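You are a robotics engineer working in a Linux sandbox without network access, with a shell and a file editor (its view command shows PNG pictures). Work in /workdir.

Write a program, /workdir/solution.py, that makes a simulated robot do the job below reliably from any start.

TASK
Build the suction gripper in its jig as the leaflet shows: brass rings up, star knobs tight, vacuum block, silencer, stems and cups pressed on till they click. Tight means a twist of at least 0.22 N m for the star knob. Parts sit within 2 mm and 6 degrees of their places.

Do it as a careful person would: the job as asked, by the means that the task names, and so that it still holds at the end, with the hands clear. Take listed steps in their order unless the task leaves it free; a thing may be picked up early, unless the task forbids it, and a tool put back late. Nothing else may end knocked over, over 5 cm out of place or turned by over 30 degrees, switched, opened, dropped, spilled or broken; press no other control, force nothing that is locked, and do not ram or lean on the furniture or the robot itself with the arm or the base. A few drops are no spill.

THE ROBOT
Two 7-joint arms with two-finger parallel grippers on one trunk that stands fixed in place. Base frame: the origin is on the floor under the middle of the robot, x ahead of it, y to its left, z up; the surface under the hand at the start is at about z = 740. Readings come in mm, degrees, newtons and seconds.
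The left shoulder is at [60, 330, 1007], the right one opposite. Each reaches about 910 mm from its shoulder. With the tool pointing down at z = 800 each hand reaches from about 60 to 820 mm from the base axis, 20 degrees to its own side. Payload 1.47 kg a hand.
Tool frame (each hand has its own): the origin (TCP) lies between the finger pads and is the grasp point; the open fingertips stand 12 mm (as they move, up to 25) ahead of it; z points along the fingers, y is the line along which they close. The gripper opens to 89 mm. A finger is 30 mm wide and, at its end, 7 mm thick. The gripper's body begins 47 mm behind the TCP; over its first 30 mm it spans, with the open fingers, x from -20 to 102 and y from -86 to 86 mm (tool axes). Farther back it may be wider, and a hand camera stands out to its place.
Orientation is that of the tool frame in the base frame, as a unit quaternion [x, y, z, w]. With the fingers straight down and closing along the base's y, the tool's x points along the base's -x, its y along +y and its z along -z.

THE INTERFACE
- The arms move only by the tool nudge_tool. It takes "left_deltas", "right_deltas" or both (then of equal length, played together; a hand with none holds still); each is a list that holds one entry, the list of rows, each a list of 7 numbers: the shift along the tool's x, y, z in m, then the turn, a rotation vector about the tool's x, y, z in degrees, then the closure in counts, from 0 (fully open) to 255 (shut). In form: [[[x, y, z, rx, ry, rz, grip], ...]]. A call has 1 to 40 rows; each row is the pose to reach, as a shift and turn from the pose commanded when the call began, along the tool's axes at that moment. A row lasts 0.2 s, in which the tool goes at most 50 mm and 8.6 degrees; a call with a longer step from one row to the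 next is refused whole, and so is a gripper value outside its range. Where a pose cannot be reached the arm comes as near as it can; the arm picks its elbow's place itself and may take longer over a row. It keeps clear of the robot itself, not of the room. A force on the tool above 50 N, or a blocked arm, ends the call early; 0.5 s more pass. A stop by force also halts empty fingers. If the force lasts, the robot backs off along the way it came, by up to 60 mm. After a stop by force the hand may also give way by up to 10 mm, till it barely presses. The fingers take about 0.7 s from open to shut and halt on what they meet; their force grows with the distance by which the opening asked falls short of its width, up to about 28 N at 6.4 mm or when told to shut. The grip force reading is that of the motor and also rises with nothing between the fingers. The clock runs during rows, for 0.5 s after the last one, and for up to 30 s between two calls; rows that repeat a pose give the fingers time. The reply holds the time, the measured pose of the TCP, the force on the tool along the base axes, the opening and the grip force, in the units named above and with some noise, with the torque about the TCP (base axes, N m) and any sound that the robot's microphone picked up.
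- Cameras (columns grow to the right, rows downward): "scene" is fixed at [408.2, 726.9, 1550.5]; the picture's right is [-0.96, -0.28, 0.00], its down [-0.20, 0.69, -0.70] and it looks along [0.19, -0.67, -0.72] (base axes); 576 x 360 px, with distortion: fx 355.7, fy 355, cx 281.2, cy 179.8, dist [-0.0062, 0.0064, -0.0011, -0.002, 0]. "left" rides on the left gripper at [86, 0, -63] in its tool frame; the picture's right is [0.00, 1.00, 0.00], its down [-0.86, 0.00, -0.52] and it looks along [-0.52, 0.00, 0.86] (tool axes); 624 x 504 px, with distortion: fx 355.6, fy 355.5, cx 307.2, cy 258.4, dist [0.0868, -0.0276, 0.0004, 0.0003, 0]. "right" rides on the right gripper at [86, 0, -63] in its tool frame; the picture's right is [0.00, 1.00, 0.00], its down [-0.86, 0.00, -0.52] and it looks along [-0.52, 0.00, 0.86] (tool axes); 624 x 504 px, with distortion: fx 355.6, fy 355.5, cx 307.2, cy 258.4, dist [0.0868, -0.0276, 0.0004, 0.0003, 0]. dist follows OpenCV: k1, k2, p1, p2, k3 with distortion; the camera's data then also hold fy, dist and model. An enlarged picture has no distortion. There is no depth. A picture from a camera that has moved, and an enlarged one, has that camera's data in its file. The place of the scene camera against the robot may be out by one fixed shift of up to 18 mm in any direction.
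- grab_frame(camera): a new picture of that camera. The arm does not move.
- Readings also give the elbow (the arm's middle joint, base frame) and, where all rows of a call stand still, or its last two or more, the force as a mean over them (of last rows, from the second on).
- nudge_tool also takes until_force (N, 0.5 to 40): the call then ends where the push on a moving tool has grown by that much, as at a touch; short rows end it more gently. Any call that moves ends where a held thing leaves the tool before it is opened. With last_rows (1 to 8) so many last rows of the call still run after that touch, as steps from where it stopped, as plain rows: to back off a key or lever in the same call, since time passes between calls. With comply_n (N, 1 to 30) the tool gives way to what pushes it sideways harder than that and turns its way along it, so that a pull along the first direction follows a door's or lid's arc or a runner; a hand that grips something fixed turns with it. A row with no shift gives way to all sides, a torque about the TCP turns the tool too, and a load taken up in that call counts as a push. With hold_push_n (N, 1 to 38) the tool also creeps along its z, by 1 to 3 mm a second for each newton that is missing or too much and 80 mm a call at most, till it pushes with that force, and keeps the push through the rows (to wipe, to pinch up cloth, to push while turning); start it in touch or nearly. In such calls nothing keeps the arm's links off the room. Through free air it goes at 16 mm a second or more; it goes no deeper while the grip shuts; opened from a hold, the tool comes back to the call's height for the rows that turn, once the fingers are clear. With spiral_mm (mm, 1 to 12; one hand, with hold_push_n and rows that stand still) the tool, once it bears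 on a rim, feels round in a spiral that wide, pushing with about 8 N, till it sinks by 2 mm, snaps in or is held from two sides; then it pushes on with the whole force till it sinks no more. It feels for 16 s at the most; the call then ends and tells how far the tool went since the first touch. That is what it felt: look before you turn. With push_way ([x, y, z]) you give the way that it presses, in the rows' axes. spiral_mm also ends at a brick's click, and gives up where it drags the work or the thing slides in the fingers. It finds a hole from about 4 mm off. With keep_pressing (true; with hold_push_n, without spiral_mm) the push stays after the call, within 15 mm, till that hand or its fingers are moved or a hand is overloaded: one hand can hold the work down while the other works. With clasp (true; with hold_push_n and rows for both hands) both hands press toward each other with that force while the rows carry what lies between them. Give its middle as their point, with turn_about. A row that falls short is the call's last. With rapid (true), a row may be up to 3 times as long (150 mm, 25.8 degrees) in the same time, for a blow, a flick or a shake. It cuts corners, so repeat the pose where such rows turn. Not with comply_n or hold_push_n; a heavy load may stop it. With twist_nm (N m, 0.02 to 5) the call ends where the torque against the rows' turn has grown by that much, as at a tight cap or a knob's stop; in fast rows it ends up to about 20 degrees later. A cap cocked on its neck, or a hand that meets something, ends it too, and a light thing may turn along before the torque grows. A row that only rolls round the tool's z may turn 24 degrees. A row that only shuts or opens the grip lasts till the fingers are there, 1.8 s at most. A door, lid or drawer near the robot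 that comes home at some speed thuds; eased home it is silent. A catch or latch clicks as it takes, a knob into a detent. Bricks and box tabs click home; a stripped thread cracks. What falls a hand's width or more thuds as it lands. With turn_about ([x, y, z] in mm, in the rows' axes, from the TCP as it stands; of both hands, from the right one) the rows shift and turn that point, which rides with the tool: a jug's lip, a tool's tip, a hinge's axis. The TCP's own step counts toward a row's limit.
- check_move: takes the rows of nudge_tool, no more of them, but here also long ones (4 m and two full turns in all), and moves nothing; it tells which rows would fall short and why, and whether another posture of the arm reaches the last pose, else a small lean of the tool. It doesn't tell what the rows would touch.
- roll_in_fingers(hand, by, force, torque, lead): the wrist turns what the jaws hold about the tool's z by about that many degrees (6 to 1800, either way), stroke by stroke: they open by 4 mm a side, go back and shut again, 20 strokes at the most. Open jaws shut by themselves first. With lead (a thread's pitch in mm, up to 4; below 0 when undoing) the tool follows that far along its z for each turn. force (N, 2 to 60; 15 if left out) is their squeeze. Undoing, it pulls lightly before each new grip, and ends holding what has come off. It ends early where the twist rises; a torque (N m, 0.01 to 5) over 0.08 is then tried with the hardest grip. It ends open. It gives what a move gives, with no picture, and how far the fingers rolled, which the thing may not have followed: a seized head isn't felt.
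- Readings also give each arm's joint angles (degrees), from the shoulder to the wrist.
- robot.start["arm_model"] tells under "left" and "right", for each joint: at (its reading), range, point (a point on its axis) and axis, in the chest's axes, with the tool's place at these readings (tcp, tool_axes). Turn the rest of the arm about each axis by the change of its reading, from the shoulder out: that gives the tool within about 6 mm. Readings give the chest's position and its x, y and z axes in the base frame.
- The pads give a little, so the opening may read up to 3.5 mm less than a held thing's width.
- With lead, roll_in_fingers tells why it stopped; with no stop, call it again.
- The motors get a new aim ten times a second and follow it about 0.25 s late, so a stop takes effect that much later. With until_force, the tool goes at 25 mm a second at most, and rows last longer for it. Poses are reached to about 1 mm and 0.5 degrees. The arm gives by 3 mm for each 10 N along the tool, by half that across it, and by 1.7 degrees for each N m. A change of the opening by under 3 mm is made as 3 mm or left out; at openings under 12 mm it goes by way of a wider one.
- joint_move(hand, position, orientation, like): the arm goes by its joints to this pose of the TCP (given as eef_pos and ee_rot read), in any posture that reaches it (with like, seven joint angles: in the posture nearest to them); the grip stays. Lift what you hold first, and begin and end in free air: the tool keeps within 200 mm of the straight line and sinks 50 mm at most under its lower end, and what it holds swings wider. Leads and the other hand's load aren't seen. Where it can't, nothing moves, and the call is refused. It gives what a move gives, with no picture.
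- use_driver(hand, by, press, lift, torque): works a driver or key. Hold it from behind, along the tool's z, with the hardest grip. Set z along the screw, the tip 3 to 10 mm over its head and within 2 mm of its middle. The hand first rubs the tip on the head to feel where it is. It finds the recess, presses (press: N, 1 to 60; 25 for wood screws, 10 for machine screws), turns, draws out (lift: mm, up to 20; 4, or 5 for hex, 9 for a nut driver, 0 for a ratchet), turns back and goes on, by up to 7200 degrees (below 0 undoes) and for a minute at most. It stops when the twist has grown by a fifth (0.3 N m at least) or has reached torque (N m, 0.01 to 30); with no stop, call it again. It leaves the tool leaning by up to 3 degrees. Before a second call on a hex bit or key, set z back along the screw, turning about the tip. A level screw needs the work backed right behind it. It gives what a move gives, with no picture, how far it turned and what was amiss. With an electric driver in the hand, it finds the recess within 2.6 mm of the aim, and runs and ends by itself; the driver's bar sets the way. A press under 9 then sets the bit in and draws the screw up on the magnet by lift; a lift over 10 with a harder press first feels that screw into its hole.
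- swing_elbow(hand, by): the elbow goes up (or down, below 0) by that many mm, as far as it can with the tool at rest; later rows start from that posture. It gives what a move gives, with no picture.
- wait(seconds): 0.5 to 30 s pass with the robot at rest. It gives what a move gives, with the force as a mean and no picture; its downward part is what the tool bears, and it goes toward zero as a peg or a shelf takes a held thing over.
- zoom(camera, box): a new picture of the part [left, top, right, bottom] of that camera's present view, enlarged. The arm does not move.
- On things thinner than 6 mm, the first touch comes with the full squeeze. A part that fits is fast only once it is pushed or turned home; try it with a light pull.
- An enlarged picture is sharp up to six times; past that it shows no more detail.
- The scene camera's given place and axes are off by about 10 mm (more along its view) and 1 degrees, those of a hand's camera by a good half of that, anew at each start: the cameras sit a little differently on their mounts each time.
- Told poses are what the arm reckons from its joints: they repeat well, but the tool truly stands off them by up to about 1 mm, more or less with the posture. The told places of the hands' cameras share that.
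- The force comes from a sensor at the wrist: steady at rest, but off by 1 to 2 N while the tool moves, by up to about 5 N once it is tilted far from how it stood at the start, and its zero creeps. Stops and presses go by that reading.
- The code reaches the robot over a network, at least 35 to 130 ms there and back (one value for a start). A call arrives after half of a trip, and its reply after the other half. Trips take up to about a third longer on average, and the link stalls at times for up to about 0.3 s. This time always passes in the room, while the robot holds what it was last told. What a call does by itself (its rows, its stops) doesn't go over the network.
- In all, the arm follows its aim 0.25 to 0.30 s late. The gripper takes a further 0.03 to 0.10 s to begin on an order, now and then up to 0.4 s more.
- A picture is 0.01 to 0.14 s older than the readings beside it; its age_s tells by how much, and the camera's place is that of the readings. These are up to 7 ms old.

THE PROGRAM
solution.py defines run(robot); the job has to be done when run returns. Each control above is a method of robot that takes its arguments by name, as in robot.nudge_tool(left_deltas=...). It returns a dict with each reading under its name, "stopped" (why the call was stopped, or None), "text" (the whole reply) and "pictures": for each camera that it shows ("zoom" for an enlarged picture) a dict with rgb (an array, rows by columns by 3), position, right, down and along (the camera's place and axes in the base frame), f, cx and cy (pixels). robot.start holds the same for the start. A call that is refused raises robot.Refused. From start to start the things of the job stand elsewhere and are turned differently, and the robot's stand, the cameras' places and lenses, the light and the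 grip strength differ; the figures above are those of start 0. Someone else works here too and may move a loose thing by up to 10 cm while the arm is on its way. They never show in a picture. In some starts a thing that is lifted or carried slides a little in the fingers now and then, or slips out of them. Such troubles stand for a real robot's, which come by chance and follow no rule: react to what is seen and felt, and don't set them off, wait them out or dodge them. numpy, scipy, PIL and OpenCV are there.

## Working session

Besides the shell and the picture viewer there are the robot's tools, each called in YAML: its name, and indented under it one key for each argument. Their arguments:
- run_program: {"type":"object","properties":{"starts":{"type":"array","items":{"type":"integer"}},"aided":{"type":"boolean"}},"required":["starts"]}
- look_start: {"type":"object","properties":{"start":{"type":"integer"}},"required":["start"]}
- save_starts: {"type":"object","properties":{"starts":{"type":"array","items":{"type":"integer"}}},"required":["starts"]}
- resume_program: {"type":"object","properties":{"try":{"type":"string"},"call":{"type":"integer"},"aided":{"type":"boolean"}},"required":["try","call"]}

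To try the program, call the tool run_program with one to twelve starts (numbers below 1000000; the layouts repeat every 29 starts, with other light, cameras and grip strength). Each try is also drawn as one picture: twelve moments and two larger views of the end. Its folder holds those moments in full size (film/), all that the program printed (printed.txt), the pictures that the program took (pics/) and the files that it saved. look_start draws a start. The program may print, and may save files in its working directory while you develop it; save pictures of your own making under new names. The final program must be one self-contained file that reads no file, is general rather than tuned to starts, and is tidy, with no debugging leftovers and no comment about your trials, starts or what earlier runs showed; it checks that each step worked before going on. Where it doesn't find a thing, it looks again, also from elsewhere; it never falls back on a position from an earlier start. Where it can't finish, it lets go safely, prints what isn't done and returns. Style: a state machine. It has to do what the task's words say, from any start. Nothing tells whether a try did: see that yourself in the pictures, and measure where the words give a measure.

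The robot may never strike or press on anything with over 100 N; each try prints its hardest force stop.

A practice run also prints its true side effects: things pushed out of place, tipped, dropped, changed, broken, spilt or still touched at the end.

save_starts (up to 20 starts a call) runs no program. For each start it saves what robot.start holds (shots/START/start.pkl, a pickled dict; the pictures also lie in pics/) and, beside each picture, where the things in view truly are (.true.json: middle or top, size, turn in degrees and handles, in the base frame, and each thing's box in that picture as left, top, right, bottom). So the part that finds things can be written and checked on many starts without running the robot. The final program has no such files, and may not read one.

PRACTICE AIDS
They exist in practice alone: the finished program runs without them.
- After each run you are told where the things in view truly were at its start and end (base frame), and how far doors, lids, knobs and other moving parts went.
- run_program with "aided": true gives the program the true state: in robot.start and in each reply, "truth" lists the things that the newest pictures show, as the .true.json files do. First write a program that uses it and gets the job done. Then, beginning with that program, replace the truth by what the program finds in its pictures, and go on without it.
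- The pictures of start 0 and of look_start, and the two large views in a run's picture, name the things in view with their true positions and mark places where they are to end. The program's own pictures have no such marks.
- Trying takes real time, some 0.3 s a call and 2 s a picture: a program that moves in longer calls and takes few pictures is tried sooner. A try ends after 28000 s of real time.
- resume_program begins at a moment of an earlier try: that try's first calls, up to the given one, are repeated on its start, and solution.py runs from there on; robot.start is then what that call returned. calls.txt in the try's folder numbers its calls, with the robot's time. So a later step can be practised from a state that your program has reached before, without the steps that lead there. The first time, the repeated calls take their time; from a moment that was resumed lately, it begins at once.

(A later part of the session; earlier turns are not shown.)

```bash
cd /workdir; ls; wc -l src/*.py tmp/*.py; cat src/a_geom.py src/b_models.py
```

```text
old
pics
runs
shots
solution.py
src
start0
tmp
  180 src/a_geom.py
  152 src/b_models.py
  377 src/c_vision.py
  173 src/d_arm.py
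   38 tmp/ba0.py
  127 tmp/base.py
   22 tmp/col.py
   42 tmp/dev.py
   42 tmp/e1.py
   62 tmp/e2.py
   18 tmp/e3.py
   42 tmp/e4.py
   34 tmp/e5.py
   20 tmp/e6.py
   21 tmp/e_lib.py
   22 tmp/fitjig.py
   49 tmp/fitparts.py
   42 tmp/fp2.py
   27 tmp/hook.py
   33 tmp/k1.py
   29 tmp/kin.py
   29 tmp/leaf.py
   13 tmp/mont.py
   33 tmp/ortho.py
    8 tmp/ov.py
    9 tmp/pm.py
   33 tmp/rect.py
    7 tmp/t1.py
    9 tmp/t2.py
    7 tmp/truth.py
   71 tmp/vis0.py
 1771 total
import itertools
from dataclasses import dataclass, field
from functools import lru_cache

import cv2
import numpy as np
from scipy import ndimage
from scipy.spatial.transform import Rotation

UP = np.array([0.0, 0.0, 1.0])
TABLE = 740.0
MAT, GREY, RED, ORANGE, YELLOW, BLUE, CREAM, DARK = (1 << i for i in range(8))


# ------------------------------------------------------------------ geometry

def unit(v):
    v = np.asarray(v, float)
    return v / np.maximum(np.linalg.norm(v, axis=-1, keepdims=True), 1e-9)


def dot(a, b):
    return (a * b).sum(-1)


def shift(x=0.0, y=0.0, z=0.0):
    pose = np.eye(4)
    pose[:3, 3] = x, y, z
    return pose


def turn(x=0.0, y=0.0, z=0.0):
    """Pose that turns by a rotation vector in degrees."""
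    pose = np.eye(4)
    pose[:3, :3] = cv2.Rodrigues(np.radians(np.array([x, y, z], float)))[0]
    return pose


def small(v):
    """Pose from a shift (mm) and a rotation vector (degrees)."""
    return shift(*v[:3]) @ turn(*v[3:6])


def vector(pose):
    return np.r_[pose[:3, 3], Rotation.from_matrix(pose[:3, :3]).as_rotvec(degrees=True)]


def inv(pose):
    return np.linalg.inv(pose)


def apply(pose, points):
    return np.asarray(points, float) @ pose[:3, :3].T + pose[:3, 3]


def heading(direction):
    return float(np.degrees(np.arctan2(direction[1], direction[0])))


def angle_between(a, b):
    return float(np.degrees(np.arccos(np.clip(unit(a) @ unit(b), -1, 1))))


def wrap(angle, period=360.0):
    return (angle + period / 2) % period - period / 2


def spaced(a, b, step):
    """Evenly spread points between a and b, without the ends."""
    a, b = np.asarray(a, float), np.asarray(b, float)
    n = max(1, round(np.linalg.norm(b - a) / step))
    return a + np.multiply.outer((np.arange(n) + 0.5) / n, b - a)


def circle(x, y, z, r, step):
    t = np.linspace(0, 2 * np.pi, max(8, round(2 * np.pi * r / step)), endpoint=False)
    return np.c_[x + r * np.cos(t), y + r * np.sin(t), z + 0 * t], np.c_[-np.sin(t), np.cos(t), 0 * t]


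def loop(corners):
    return [(corners[i - 1], corners[i]) for i in range(len(corners))]


def rectangle(x0, x1, y0, y1, z):
    return loop([(x0, y0, z), (x1, y0, z), (x1, y1, z), (x0, y1, z)])


def uprights(x0, x1, y0, y1, z0, z1):
    return [((x, y, z0), (x, y, z1)) for x in (x0, x1) for y in (y0, y1)]


def wireframe(x0, x1, y0, y1, z0, z1):
    return rectangle(x0, x1, y0, y1, z0) + rectangle(x0, x1, y0, y1, z1) + uprights(x0, x1, y0, y1, z0, z1)


class Shape:
    """A rigid form: its solids, their coloured skin, and the edges that a camera can see on it.

    boxes are (x0, x1, y0, y1, z0, z1, colour); cones and cores are (x, y, z0, r0, z1, r1, colour)
    about z, and cones also show an outline; lines are (from, to); rings are (x, y, z, r) about z.
    """

    def __init__(self, boxes=(), cones=(), cores=(), lines=(), rings=(), step=2.0, grain=4.0):
        boxes = np.array(boxes, float).reshape(-1, 7)
        self.low = np.minimum(boxes[:, 0:6:2], boxes[:, 1:6:2])
        self.high = np.maximum(boxes[:, 0:6:2], boxes[:, 1:6:2])
        self.cones = np.array(cones, float).reshape(-1, 7)
        self.rounds = np.array([*cones, *cores], float).reshape(-1, 7)
        self.step = step
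        self.see_through = False
        strokes = [(np.zeros((0, 3)), np.zeros((0, 3)))] + [circle(*ring, step) for ring in rings]
        strokes += [self.stroke(a, b) for a, b in lines]
        self.points, self.tangents = (np.vstack(part) for part in zip(*strokes))
        patches = []
        for low, high, colour in zip(self.low, self.high, boxes[:, 6]):
            ticks = [np.r_[a, spaced(a, b, grain), b] for a, b in zip(low, high)]
            grid = np.stack(np.meshgrid(*ticks), -1).reshape(-1, 3)
            faces = ((grid == low) | (grid == high)).sum(1)
            patches += [(grid[faces == 1], colour), (grid[faces > 1], 0)]
        for x, y, z0, r0, z1, r1, colour in self.rounds:
            patches += [(circle(x, y, z, r, grain)[0], colour) for z, r in spaced((z0, r0), (z1, r1), grain)]
            for z, rim in ((z0, r0), (z1, r1)):
                patches += [(circle(x, y, z, r, grain)[0], colour) for r in spaced(0, rim, grain)]
                patches.append((circle(x, y, z, rim, grain)[0], 0))
        skin = np.vstack([points for points, _ in patches])
        colours = np.concatenate([np.full(len(points), int(colour)) for points, colour in patches])
        outside = self.distance(skin) > -0.3
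        self.skin, self.colours = skin[outside], colours[outside]
        self.centre = (self.skin.min(0) + self.skin.max(0)) / 2
        self.radius = np.linalg.norm(self.skin - self.centre, axis=1).max()

    def stroke(self, a, b):
        points = spaced(a, b, self.step)
        return points, np.tile(unit(np.subtract(b, a)), (len(points), 1))

    def edges(self, eye):
        """The edge points that can be seen from the eye, and their directions."""
        strokes = [(self.points, self.tangents)]
        for x, y, z0, r0, z1, r1, _ in self.cones:
            rel = eye - [x, y, z0]
            c = (r0 + (r1 - r0) / (z1 - z0) * rel[2]) / max(np.hypot(rel[0], rel[1]), 1e-6)
            if abs(c) < 1:
                for t in np.arctan2(rel[1], rel[0]) + np.array([-1, 1]) * np.arccos(c):
                    strokes.append(self.stroke((x + r0 * np.cos(t), y + r0 * np.sin(t), z0),
                                               (x + r1 * np.cos(t), y + r1 * np.sin(t), z1)))
        points, tangents = (np.vstack(part) for part in zip(*strokes))
        seen = ~self.hides(points, eye) | self.see_through
        return points[seen], tangents[seen]

    def hides(self, points, eye, grow=-0.2):
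        """Which of the points this shape hides from the eye."""
        points = points[:, None]
        ray = eye - points
        ray = np.where(np.abs(ray) < 1e-6, 1e-6, ray)
        t0, t1 = (self.low - grow - points) / ray, (self.high + grow - points) / ray
        hidden = (np.maximum(np.minimum(t0, t1).max(2), 0) < np.minimum(np.maximum(t0, t1).min(2), 1)).any(1)
        x, y, z0, r0, z1, r1, _ = self.rounds.T
        (px, py, pz), (dx, dy, dz) = np.moveaxis(points, 2, 0), np.moveaxis(ray, 2, 0)
        t0, t1 = (z0 - grow - pz) / dz, (z1 + grow - pz) / dz
        low, high = np.maximum(np.minimum(t0, t1), 0), np.minimum(np.maximum(t0, t1), 1)
        nearest = np.clip(((x - px) * dx + (y - py) * dy) / (dx * dx + dy * dy), low, high)
        for t in (low, nearest, high):
            radius = r0 + (r1 - r0) * (pz + t * dz - z0) / (z1 - z0) + grow
            hidden |= ((low < high) & (np.hypot(px + t * dx - x, py + t * dy - y) < radius)).any(1)
        return hidden

    def distance(self, points):
        """How far each point is from the shape; below zero inside it."""
        best = np.full(len(points), 1e4)
        for low, high in zip(self.low, self.high):
            best = np.minimum(best, beyond(*(np.abs(points - (low + high) / 2) - (high - low) / 2).T))
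        for x, y, z0, r0, z1, r1, _ in self.rounds:
            radial = np.hypot(points[:, 0] - x, points[:, 1] - y) - np.interp(points[:, 2], (z0, z1), (r0, r1))
            best = np.minimum(best, beyond(radial, np.abs(points[:, 2] - (z0 + z1) / 2) - (z1 - z0) / 2))
        return best


def beyond(*gaps):
    """Signed distance from the gaps along perpendicular axes."""
    return np.sqrt(sum(np.maximum(gap, 0) ** 2 for gap in gaps)) + np.minimum(np.maximum.reduce(gaps), 0)


# ------------------------------------------------------------------ the things, in mm

SIDES = (-1, 1)
METAL = GREY | DARK


def lathe(profile, colour, rings=(), lines=(), step=1.0, grain=3.0):
    """A turned part from its (z, radius) profile."""
    cones = [(0, 0, z0, r0, z1, r1, colour) for (z0, r0), (z1, r1) in zip(profile, profile[1:]) if z1 > z0]
    rings = [(0, 0, z, r) for z, r in [*profile, *rings]]
    return Shape(cones=cones, rings=rings, lines=lines, step=step, grain=grain)


def jig_shape():
    boxes = [(-61, 61, -129, 129, 0, 10, METAL), (-20, 20, -25.3, 25.3, 10, 14, BLUE)]
    lines = rectangle(-61, 61, -129, 129, 10) + wireframe(-27, 27, -34, 34, 10, 26) + rectangle(-20, 20, -25.3, 25.3, 26)
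    for s in SIDES:
        y = 85 * s
        boxes += [(20 * s, 27 * s, -34, 34, 10, 26, BLUE), (-20, 20, 25.3 * s, 34 * s, 10, 26, BLUE),
                  (-10, 10, y - 10, y + 10, 10, 30, BLUE)]
        lines += wireframe(-10, 10, y - 10, y + 10, 10, 30)
        for x0, x1 in ((37, 47), (-37, -47)):
            boxes.append((x0, x1, y - 18.8, y + 18.8, 10, 50, BLUE))
            lines += rectangle(x0, x1, y - 18.8, y + 18.8, 10) + uprights(x0, x1, y - 18.8, y + 18.8, 10, 56)
            lines += [((x, y - 13.4, 50), (x, y + 13.4, 50)) for x in (x0, x1)]
            for k in SIDES:
                boxes.append((x0, x1, y + 13.4 * k, y + 18.8 * k, 50, 56, BLUE))
                lines += [((x0, y + 18.8 * k, 56), (x1, y + 18.8 * k, 56)), ((x0, y + 13.4 * k, 50), (x1, y + 13.4 * k, 50))]
    return Shape(boxes, lines=lines, step=3.0)


def rack_shape():
    boxes = [(-16.5, 16.5, -88, 88, 0, 14, CREAM), (-9, 9, -103, 103, 0, 3, 0)]
    rings = [(0, y, 14, 6.5) for y in (-72, -36, 0, 36, 72)]
    return Shape(boxes, lines=rectangle(-16.5, 16.5, -88, 88, 14), rings=rings, step=3.0)


def bin_shape():
    boxes = [(-117, -105, -75, 75, 0, 70, YELLOW), (-105, 117, -75, 75, 0, 124, YELLOW)]
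    lines = rectangle(-115, 112, -73, 73, 0) + uprights(-115, 112, -73, 73, 0, 70) + rectangle(-100, 112, -75, 75, 124)[1:]
    return Shape(boxes, lines=lines, step=8.0, grain=10.0)


def leaflet_shape():
    """The leaflet on its stand; the origin is the middle of its lower edge."""
    def face(y, s):
        return 0.5 * s, y, 0.866 * s

    boxes = [(0.577 * z - 2, 193, -210, 210, z, z + 22, 0) for z in range(0, 264, 22)]
    lines = [(face(y, 3), face(y, 303)) for y in (-210, 210)] + [(face(0, 12), face(0, 276))]
    lines += [(face(y, 100), face(y, 276)) for y in (-100, 100)]
    lines += [(face(-205, s), face(205, s)) for s in (3, 100, 188, 276, 303)]
    shape = Shape(boxes, step=8.0, grain=14.0)
    shape.points, shape.tangents = (np.vstack(part) for part in zip(*(shape.stroke(a, b) for a, b in lines)))
    shape.see_through = True
    return shape


def beam_shape():
    bar, foot = (-115, 115, -12.5, 12.5, 16, 36), (-24, 24, -17.7, 17.7, 0, 16)
    pegs = [(x * s, r, z) for s in SIDES for x, r, z in ((85, 3.9, 58), (15.2, 2.9, 42))]
    return Shape([(*bar, METAL), (*foot, ORANGE)], cones=[(x, 0, 36, r, z, r, METAL) for x, r, z in pegs],
                 lines=wireframe(*bar) + wireframe(*foot), rings=[(x, 0, z - 1, r) for x, r, z in pegs])


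def arm_shape():
    bar = (-85, 85, -12.5, 12.5, 0, 12)
    rings = [(70 * s, 0, 12, r) for s in SIDES for r in (7.3, 11)] + [(0, 0, 12, 5.3)]
    shape = Shape([(*bar, METAL)], lines=wireframe(*bar), rings=rings, step=1.5)
    ringed = (shape.skin[:, 2] > 11.9) & (np.hypot(np.abs(shape.skin[:, 0]) - 70, shape.skin[:, 1]) < 13)
    shape.colours[ringed] = 0
    brass = np.vstack([circle(70 * s, 0, 12, 9.2, 1.0)[0] for s in SIDES])
    shape.skin, shape.colours = np.vstack([shape.skin, brass]), np.r_[shape.colours, np.full(len(brass), YELLOW | CREAM)]
    return shape


def knob_shape():
    t = np.radians(np.arange(0, 360, 5))
    r = 17.6 + 1.4 * np.cos(6 * t)
    lines = [line for z in (6.5, 21.5) for line in loop(np.c_[r * np.cos(t), r * np.sin(t), z + 0 * t])]
    lobes = [(13.6 * np.cos(a), 13.6 * np.sin(a), 6.5, 5.2, 21.5, 5.2, ORANGE) for a in t[::12]]
    return Shape(cores=[(0, 0, 0, 10, 6.5, 10, ORANGE), (0, 0, 6.5, 16, 21.5, 16, ORANGE), *lobes],
                 lines=lines, rings=[(0, 0, 22, 4.7)])


def block_shape():
    body = (-24, 24, -13, 13, 0, 24)
    return Shape([(*body, BLUE), (-30, 30, -4, 4, 10, 18, YELLOW)], lines=wireframe(*body), rings=[(0, 0, 24, 5.2)], step=1.2)


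@lru_cache(None)
def gripper_shape(opening):
    """Fingers, body, camera and wrist in the tool frame, at a whole number of mm of opening."""
    half, tip = opening / 2, fingertip(opening)
    knuckle = np.interp(opening, (0, 19, 44, 89), (54, 61, 72, 86))
    boxes = [(-24, 24, -51, 51, -100, -42, 0), (-36, 36, -51, 51, -150, -100, 0), (-57, -24, -30, 30, -120, -78, 0),
             (20, 100, -20, 20, -130, -80, 0), (70, 96, -14, 14, -104, -65, 0), (70, 108, -14, 14, -104, -80, 0)]
    for s in SIDES:
        boxes += [(-15, 15, half * s, (half + 7) * s, tip - 13, tip, 0),
                  (-15, 15, half * s, (half + 12) * s, tip - 38, tip - 13, 0),
                  (-17, 17, half * s, (half + 26) * s, tip - 56, tip - 36, 0),
                  (-19, 19, min(half, 25) * s, knuckle * s, -95, tip - 52, 0)]
    return Shape(boxes, cores=[(0, 0, -295, 46, -150, 44, 0)], grain=12.0)


def fingertip(opening):
    """How far the fingertips stand ahead of the TCP."""
    return float(np.interp(opening, (0, 19, 44, 68, 89), (24.5, 25, 23.5, 19, 12)))


@dataclass
class Pinch:
    """A way to take a part: the pads close on `centre` along `axis`, which is `width` wide there."""
    centre: tuple
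    axis: tuple
    width: float
    depth: float
    offsets: tuple = (0,)
    cost: float = 0.0


@dataclass(eq=False)
class Kind:
    """A kind of thing. It looks the same every `period` degrees about its z; 0 means that it is round."""
    name: str
    shape: Shape
    count: int = 1
    period: float = 360.0
    key: int = 0
    key_reach: float = 0.0
    rests: list = field(default_factory=list)
    pinches: list = field(default_factory=list)


X, Y, Z = np.eye(3)
UPRIGHT = np.eye(4)
JIG = Kind('jig', jig_shape(), period=180, key=BLUE)
RACK = Kind('rack', rack_shape(), period=180, key=CREAM)
BIN = Kind('bin', bin_shape(), key=YELLOW)
LEAFLET = Kind('leaflet', leaflet_shape())
BEAM = Kind('main beam', beam_shape(), 1, 180, ORANGE, 20, [UPRIGHT])
ARM = Kind('cross arm', arm_shape(), 2, 180, METAL, 6, [UPRIGHT])
KNOB = Kind('star knob', knob_shape(), 2, 60, ORANGE, 6, [UPRIGHT])
BLOCK = Kind('vacuum block', block_shape(), 1, 180, BLUE, 6, [UPRIGHT])
SILENCER = Kind('silencer', lathe([(0, 2.5), (1.5, 4), (10, 4), (10, 8), (36.4, 8), (38, 6.4)], GREY),
                1, 0, GREY, 0, [shift(z=8) @ turn(y=90)])
STEM = Kind('cup stem', lathe([(0, 4.8), (1.2, 6), (11.5, 6), (11.5, 9), (17.5, 9), (17.5, 6.8), (36.5, 6.8), (36.5, 8),
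                               (40.5, 8), (40.5, 3.5), (47.9, 3.5), (49, 2.4)], METAL),
            4, 0, METAL, 2, [shift(z=9.75) @ turn(y=92.4)])
CUP = Kind('suction cup', lathe([(0, 9), (9, 9), (12, 12.5), (15, 9.7), (22, 15)], RED), 4, 0, RED, 4, [UPRIGHT])
```

```bash
cd /workdir; cat src/c_vision.py
```

```text
# ------------------------------------------------------------------ vision

MOUNT = shift(86, 0, -63)
MOUNT[:3, :3] = np.array([[0, 1, 0], [-0.8558, 0, -0.5173], [-0.5173, 0, 0.8558]]).T
DIRECTIONS = 8


@dataclass(eq=False)
class Thing:
    kind: Kind
    pose: np.ndarray
    quality: float = 0.0

    @property
    def shape(self):
        return self.kind.shape

    @property
    def centre(self):
        return apply(self.pose, self.shape.centre)

    def hides(self, points, eye, grow=0.5):
        back = inv(self.pose)
        return self.shape.hides(apply(back, points), apply(back, eye), grow)


class Camera:
    """What is learnt about one hand camera: the error of its told place, and the mat's colour in it."""

    def __init__(self):
        self.correction = np.eye(4)
        self.mat = None

    def learn_colour(self, rgb):
        logs = np.log(cv2.GaussianBlur(rgb.astype(np.float32), (0, 0), 1.5) + 4)[::3, ::3].reshape(-1, 3)
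        red, blue = logs[:, 0] - logs[:, 1], logs[:, 2] - logs[:, 1]
        green = (red < -0.08) & (red > -0.5) & (red + blue < -0.14) & (blue < 0.08) & (logs[:, 1] > 4)
        if green.mean() > 0.25 or self.mat is None:
            self.mat = np.median(logs[green if green.any() else ~green], axis=0)


class View:
    """One picture of a hand camera."""

    def __init__(self, picture, camera, opening):
        self.rgb = np.ascontiguousarray(picture['rgb'])
        self.camera = camera
        self.gripper = gripper_shape(round(opening))
        self.told = shift(*picture['position'])
        self.told[:3, :3] = Rotation.from_matrix(np.array([picture[k] for k in ('right', 'down', 'along')]).T).as_matrix()
        self.focal = np.array([picture['f'], picture.get('fy', picture['f'])])
        self.middle = np.array([picture['cx'], picture['cy']])
        self.dist = picture.get('dist', np.zeros(5))
        self.tool = self.told @ inv(MOUNT)
        self.soft = cv2.GaussianBlur(np.sqrt(self.rgb.astype(np.float32) / 255), (0, 0), 0.8)
        self.noise = float(np.median(np.linalg.norm(self.soft[::3, 2:] - self.soft[::3, :-2], axis=2))) / 2
        self.levels, self.tracked = {}, {}

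    @property
    def pose(self):
        return self.told @ self.camera.correction

    @property
    def eye(self):
        return self.pose[:3, 3]

    def pixels(self, points):
        """Pixels of points in the camera's frame."""
        depth = np.maximum(points[..., 2], 1e-3)
        x, y = np.clip(points[..., 0] / depth, -1.5, 1.5), np.clip(points[..., 1] / depth, -1.5, 1.5)
        k1, k2, p1, p2, _ = self.dist
        r2 = x * x + y * y
        k = 1 + k1 * r2 + k2 * r2 * r2
        bent = [x * k + 2 * p1 * x * y + p2 * (r2 + 2 * x * x), y * k + 2 * p2 * x * y + p1 * (r2 + 2 * y * y)]
        return self.middle + self.focal * np.stack(bent, -1)

    def inside(self, pixels, border=3):
        return ((pixels > border) & (pixels < np.array(self.rgb.shape[1::-1]) - 1 - border)).all(-1)

    def behind_fingers(self, points, grow=1.5):
        back = inv(self.tool)
        lens = apply(back, self.eye)
        points = apply(back, points)
        return self.gripper.hides(points, lens + 30 * unit(points - lens)[:, None], grow)

    def shows(self, points, hiders=()):
        """Which points of the room lie in the picture with nothing before them."""
        seen = self.inside(self.pixels(apply(inv(self.pose), points))) & ~self.behind_fingers(points)
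        for thing in hiders:
            along = unit(points - self.eye)
            close = seen & (np.linalg.norm(np.cross(thing.centre - self.eye, along), axis=1) < thing.shape.radius + 2)
            seen[close] = ~thing.hides(points[close], self.eye)
        return seen

    def colours(self, rgb):
        """The colour classes, as bits, of smoothed pixel values."""
        logs = np.log(rgb + 4) - self.camera.mat
        a, b = logs[..., 0] - logs[..., 1] - 0.17, logs[..., 2] - logs[..., 1] - 0.09
        light = logs.max(-1)
        mat = (a < -0.085) & (a > -0.4) & (a + b < -0.15) & (b > -0.25) & (light > -1.3)
        classes = {MAT: mat,
                   GREY: (a > -0.11) & (a < 0.16) & (np.abs(b) < 0.2) & (a + b > -0.19) & (light > -0.9),
                   DARK: (np.abs(a) < 0.3) & (np.abs(b) < 0.3) & (light < -0.55) & ~mat,
                   RED: (a > 0.35) & (b > -0.45 * a),
                   ORANGE: (a > 0.3) & (b < -0.45 * a) & (b > -2.2 * a),
                   YELLOW: (a > 0) & (a < 0.55) & (b < -0.3) & (b < -1.5 * a),
                   BLUE: (b > 0.2) & (a < -0.03),
                   CREAM: (a > 0.02) & (a < 0.25) & (b < -0.1) & (b > -0.45) & (light > -0.3)}
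        return sum(mask.astype(np.uint8) * np.uint8(bit) for bit, mask in classes.items())

    def level(self, distance, grain):
        """The picture prepared for searching, with pixels of about `grain` mm at that distance."""
        shrink = 1.5 ** max(0, round(np.log(grain * self.focal[0] / distance) / np.log(1.5)))
        if shrink not in self.levels:
            self.levels[shrink] = Level(self, shrink)
        return self.levels[shrink]


class Level:
    """A shrunk, undistorted picture as colour classes and edge strength by direction."""

    def __init__(self, view, shrink):
        self.focal, self.middle = view.focal / shrink, view.middle / shrink
        self.size = np.round(np.array(view.rgb.shape[1::-1]) / shrink).astype(int)
        u, v = np.meshgrid(np.arange(self.size[0]), np.arange(self.size[1]))
        self.rays = np.stack([(u - self.middle[0]) / self.focal[0], (v - self.middle[1]) / self.focal[1], 1 + 0 * u], -1)
        source = view.pixels(self.rays).astype(np.float32)
        rgb = cv2.remap(cv2.GaussianBlur(view.rgb.astype(np.float32), (0, 0), 0.55 * shrink + 0.2), source, None,
                        cv2.INTER_LINEAR, borderMode=cv2.BORDER_REPLICATE)
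        blocked = view.behind_fingers(apply(view.pose, 200 * self.rays[1::3, 1::3].reshape(-1, 3)), 2.0)
        blocked = blocked.reshape(self.rays[1::3, 1::3].shape[:2]).astype(np.uint8)
        self.valid = view.inside(source, 1) & (cv2.resize(blocked, tuple(self.size)) == 0)
        self.valid[[0, -1]] = self.valid[:, [0, -1]] = False
        self.colours = view.colours(rgb) * self.valid
        soft = np.sqrt(rgb / 255)
        dx, dy = cv2.Sobel(soft, -1, 1, 0, scale=1 / 8), cv2.Sobel(soft, -1, 0, 1, scale=1 / 8)
        angles = np.arange(DIRECTIONS) * np.pi / DIRECTIONS
        across = np.stack([np.linalg.norm(dy * np.cos(t) - dx * np.sin(t), axis=2) for t in angles], -1)
        floor = 0.004 + 1.5 * view.noise / shrink
        strength = np.clip((across - 1.2 * np.roll(across, DIRECTIONS // 2, -1) - floor) / 0.025, 0, 1).astype(np.float32)
        self.corners = np.minimum(*np.split(cv2.blur(strength, (15, 15)), 2, -1)).max(-1)
        self.edges = 0.7 * cv2.dilate(strength, np.ones((3, 3))) + 0.3 * strength

    def cells(self, points):
        uv = np.rint(self.middle + self.focal * points[..., :2] / np.maximum(points[..., 2:], 1e-3))
        uv = np.clip(uv, 0, self.size - 1).astype(np.int32)
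        return uv[..., 1], uv[..., 0]


def thin(count, limit):
    return np.linspace(0, count - 1, min(count, limit)).astype(int)


def visible_skin(shape, eye, limit):
    pick = np.flatnonzero(shape.colours)
    pick = pick[thin(len(pick), 3 * limit)]
    pick = pick[~shape.hides(shape.skin[pick], eye)]
    return shape.skin[pick], shape.colours[pick]


def sweep(view, shape, pose, offsets, grain=1.2):
    """Evidence, from -0.5 to 0.5, that the shape stands at the pose shifted by each of the offsets."""
    back = inv(view.pose)
    placed = back @ pose
    level = view.level(np.linalg.norm(apply(placed, shape.centre)), grain)
    eye = inv(placed)[:3, 3]
    points, tangents = shape.edges(eye)
    pick = thin(len(points), 90)
    points, tangents = apply(placed, points[pick]), tangents[pick] @ placed[:3, :3].T
    flat = tangents[:, :2] * points[:, 2:] - points[:, :2] * tangents[:, 2:]
    direction = np.rint(np.arctan2(flat[:, 1], flat[:, 0]) * DIRECTIONS / np.pi).astype(int) % DIRECTIONS
    moves = (offsets @ back[:3, :3].T).astype(np.float32)[:, None]
    v, u = level.cells(points.astype(np.float32) + moves)
    evidence = ((level.edges[v, u, direction] - 0.3) * level.valid[v, u]).mean(1)
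    skin, colours = visible_skin(shape, eye, 25)
    if len(skin):
        v, u = level.cells(apply(placed, skin).astype(np.float32) + moves)
        evidence += 0.6 * ((((level.colours[v, u] & colours) > 0) - 0.7) * level.valid[v, u]).mean(1)
    return evidence


def match_edges(view, placed, points, tangents, reach):
    """For each edge point: the edge's normal in the picture, the nearest real edge and its strength."""
    pixels = view.pixels(apply(placed, points))
    along = unit(view.pixels(apply(placed, points + 0.1 * tangents)) - pixels)
    normals = np.c_[-along[:, 1], along[:, 0]]
    steps = np.arange(-np.ceil(2.5 * reach + 2), np.ceil(2.5 * reach + 2) + 0.1, 0.5)
    line = pixels[:, None] + normals[:, None] * steps[None, :, None]
    profile = sum(cv2.remap(view.soft, (line + side * along[:, None]).astype(np.float32), None, cv2.INTER_LINEAR,
                            borderMode=cv2.BORDER_REPLICATE) for side in (-1.5, 0, 1.5)) / 3
    slope, steps = np.linalg.norm(profile[:, 2:] - profile[:, :-2], axis=2), steps[1:-1]
    peaks = (slope[:, 1:-1] > slope[:, :-2]) & (slope[:, 1:-1] >= slope[:, 2:]) & (slope[:, 1:-1] > 0.008 + 1.5 * view.noise)
    merit = peaks * np.minimum(slope[:, 1:-1], 0.05) * np.exp(-0.5 * (steps[1:-1] / reach) ** 2)
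    best, rows = merit.argmax(1) + 1, np.arange(len(points))
    before, top, after = slope[rows, best - 1], slope[rows, best], slope[rows, best + 1]
    found = merit.max(1) > 0
    offsets = found * (steps[best] + 0.25 * (before - after) / np.minimum(before - 2 * top + after, -1e-6))
    return normals, pixels + normals * offsets[:, None], offsets, found * np.minimum(top / 0.04, 1)


def visible_edges(view, thing, hiders):
    points, tangents = thing.shape.edges(apply(inv(thing.pose), view.eye))
    seen = view.shows(apply(thing.pose, points), hiders) if len(points) else np.zeros(0, bool)
    return points[seen], tangents[seen], seen.mean() if len(points) else 0.0


def adjust(things, views, model, spread, slack, hiders=()):
    """Fit the parameters x of model(x) -> (move of the things, move of the camera) to the pictures' edges."""
    spread = np.asarray(spread, float)
    x = np.zeros(len(spread))
    for stage, reach_mm in enumerate(slack * np.array([1, 0.7, 0.5, 0.35, 0.25, 0.15, 0.1])):
        moves = [model(x + 1e-3 * e) for e in [0 * x, *np.eye(len(x))]]
        residuals, slopes, scales = [], [], []
        for view, thing in itertools.product(views, things):
            placed = [inv(view.pose @ camera) @ move @ thing.pose for move, camera in moves]
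            if stage in (0, 3):
                others = [Thing(t.kind, moves[0][0] @ t.pose) for t in things if t is not thing] + list(hiders)
                view.tracked[thing] = visible_edges(view, Thing(thing.kind, view.pose @ placed[0]), others)
            points, tangents, _ = view.tracked[thing]
            if len(points) < 5:
                continue
            reach = max(1.2, reach_mm * view.focal[0] / np.linalg.norm(apply(placed[0], points).mean(0)))
            normals, targets, _, weights = match_edges(view, placed[0], points, tangents, reach)
            errors = np.array([dot(view.pixels(apply(p, points)) - targets, normals) * weights for p in placed])
            residuals.append(errors[0])
            slopes.append((errors[1:] - errors[0]).T / 1e-3)
            scales.append(np.full(len(points), max(reach / 2.5, 0.6)))
        if not residuals:
            break
        r, jacobian, scale = np.concatenate(residuals), np.vstack(slopes), np.concatenate(scales)
        step = np.zeros(len(x))
        for _ in range(6):
            w = 0.25 / (scale ** 2 + (r + jacobian @ step) ** 2)
            step = -np.linalg.solve(jacobian.T @ (jacobian * w[:, None]) + np.diag(spread ** -2.0),
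                                    jacobian.T @ (w * r) + x / spread ** 2)
        x = x + step
    for view in views:
        view.tracked.clear()
    return model(x)


def fit(things, views, spread, slack=3.0, hiders=(), axes=UPRIGHT):
    """The move that lays the things on the pictures; spread is its likely size along and about the axes."""
    pivot = axes.copy()
    pivot[:3, 3] = things[0].centre
    back = inv(pivot)
    return adjust(things, views, lambda x: (pivot @ small(x) @ back, UPRIGHT), spread, slack, hiders)[0]


def judge(thing, view, hiders=()):
    """How well the picture agrees with the thing (0 to 1), and how much of the thing it can show."""
    points, tangents, share = visible_edges(view, thing, hiders)
    if len(points) < 8:
        return 0.0, 0.0
    placed = inv(view.pose) @ thing.pose
    tolerance = max(1.0, 0.5 * view.focal[0] / np.linalg.norm(apply(placed, thing.shape.centre)))
    _, _, offsets, weights = match_edges(view, placed, points, tangents, tolerance)
    quality = np.mean((np.abs(offsets) < tolerance) * np.minimum(2 * weights, 1))
    skin, colours = visible_skin(thing.shape, inv(placed)[:3, 3], 60)
    seen = view.shows(apply(thing.pose, skin), hiders) if len(skin) else np.zeros(0, bool)
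    if seen.sum() > 3:
        u, v = np.rint(view.pixels(apply(placed, skin[seen]))).astype(int).T
        quality *= min(1.0, np.mean(view.colours(255 * view.soft[v, u] ** 2) & colours[seen] > 0) / 0.8)
    return float(quality), share


def spots(view, level, mask, height):
    """Where the rays of the marked pixels meet the level plane at that height."""
    rays = level.rays[mask] @ view.pose[:3, :3].T
    rays = rays[rays[:, 2] < -0.45 * np.linalg.norm(rays, axis=1)]
    return view.eye + rays * ((height - view.eye[2]) / rays[:, 2:])


def key_spots(view, kind, height, pitch):
    """Grid points at which the picture has the colour and the corners to hold the middle of such a thing."""
    distance = (view.eye[2] - height) / max(-view.pose[2, 2], 0.5)
    level = view.level(distance, 1.2)
    reach = 2 * round(kind.key_reach * level.focal[0] / distance) + 1
    mask = cv2.dilate((level.colours & kind.key > 0).astype(np.uint8), np.ones((reach, reach))) > 0
    if kind.key & METAL:
        mask &= cv2.dilate(level.corners, np.ones((5, 5))) > 0.035
    points = spots(view, level, mask & level.valid, height)
    cells = np.unique(np.rint(points[:, :2] / pitch), axis=0)
    return np.c_[cells * pitch, np.full(len(cells), height)]


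def resting(rest, shape, support):
    """The pose of a resting thing whose middle is over the origin."""
    pose = shift(z=support) @ rest
    pose[:2, 3] -= apply(pose, shape.centre)[:2]
    return pose


def guesses(view, kind, rest, support, allowed, limit):
    """The most likely places in one picture, as (evidence, pose)."""
    start = resting(rest, kind.shape, support)
    grain = max(1.2, kind.shape.radius / 50)
    points = key_spots(view, kind, apply(start, kind.shape.centre)[2], 1.7 * grain)
    points = points[allowed(view, points)] * [1, 1, 0]
    period = kind.period if abs(rest[2, 2]) > 0.999 else 360
    yaws = np.linspace(0, period, max(1, int(period * kind.shape.radius / (230 * grain))), endpoint=False)
    evidence = np.zeros((len(yaws), len(points)))
    tiles = np.unique(np.floor(points / (70 * grain)), axis=0, return_inverse=True)[1].ravel()
    for tile in np.unique(tiles):
        middle = points[tiles == tile].mean(0)
        for row, yaw in zip(evidence, yaws):
            row[tiles == tile] = sweep(view, kind.shape, shift(*middle) @ turn(z=yaw) @ start, points[tiles == tile] - middle, grain)
    found, best = [], evidence.max(0)
    while len(found) < limit and len(best) and best.max() > 0.05:
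        i = best.argmax()
        found.append((best[i], shift(*points[i]) @ turn(z=yaws[evidence[:, i].argmax()]) @ start))
        best[np.linalg.norm(points - points[i], axis=1) < 0.6 * kind.shape.radius] = 0
    return found


def settle(thing, views, hiders=(), slack=3.0, lift=0.3):
    """The thing fitted to the pictures that show it, as one that rests on a level surface."""
    hiders = [t for t in hiders if t is not thing]
    views = [view for view in views if visible_edges(view, thing, hiders)[2] > 0.35]
    views = sorted(views, key=lambda view: np.linalg.norm(view.eye - thing.centre) / view.focal[0])[:3]
    if not views:
        return Thing(thing.kind, thing.pose, 0.0)
    spread = (slack, slack, lift, 0.05, 0.05, 60 * slack / thing.shape.radius)
    result = Thing(thing.kind, fit([thing], views, spread, slack, hiders) @ thing.pose)
    marks = np.array([judge(result, view, hiders) for view in views])
    result.quality = float(marks[:, 0] @ marks[:, 1] ** 2 / max((marks[:, 1] ** 2).sum(), 0.5))
    return result


def end_for_end(thing):
    middle = shift(*thing.centre)
    return Thing(thing.kind, middle @ turn(z=180) @ inv(middle) @ thing.pose)


def search(kind, views, known, allowed, rests, support=TABLE, wanted=1):
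    """Things of a kind in the pictures, best first, apart from the known ones."""
    def free(view, points):
        keep = allowed(points)
        keep[keep] = view.shows(points[keep], known)
        return keep

    found = []
    for rest in rests:
        tried = []
        ranked = [guess for view in views for guess in guesses(view, kind, rest, support, free, wanted + 2)]
        for _, pose in sorted(ranked, key=lambda guess: -guess[0]):
            thing = Thing(kind, pose)
            if len(tried) < wanted + 3 and all(np.linalg.norm(thing.centre - t.centre) > 8 for t in tried):
                options = [settle(thing, views, known)]
                if abs(rest[2, 2]) < 0.999:
                    options.append(settle(end_for_end(options[0]), views, known))
                tried.append(max(options, key=lambda t: t.quality))
        found += tried
    distinct = []
    for thing in sorted(found, key=lambda t: -t.quality):
        if not any(overlap(thing, other) for other in distinct + list(known)):
            distinct.append(thing)
    return distinct


def overlap(a, b):
    if np.linalg.norm(a.centre - b.centre) > a.shape.radius + b.shape.radius:
        return False
    return bool(np.mean(b.shape.distance(apply(inv(b.pose) @ a.pose, a.shape.skin)) < -1.0) > 0.08
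                or np.linalg.norm(a.centre - b.centre) < 6)


def sweep_region(kind, views, middle, extent, yaws, grain):
    """The best place for a large fixed thing within a region, by all the pictures together."""
    xs, ys = (np.arange(-e, e + 1, 1.7 * grain) for e in extent)
    offsets = np.array([(x, y, 0) for x in xs for y in ys])
    poses = [shift(middle[0], middle[1], TABLE) @ turn(z=yaw) for yaw in yaws]
    evidence = np.array([sum(sweep(view, kind.shape, pose, offsets, grain) for view in views) for pose in poses])
    row, column = np.unravel_index(evidence.argmax(), evidence.shape)
    return Thing(kind, shift(*offsets[column]) @ poses[row], float(evidence.max()))
```

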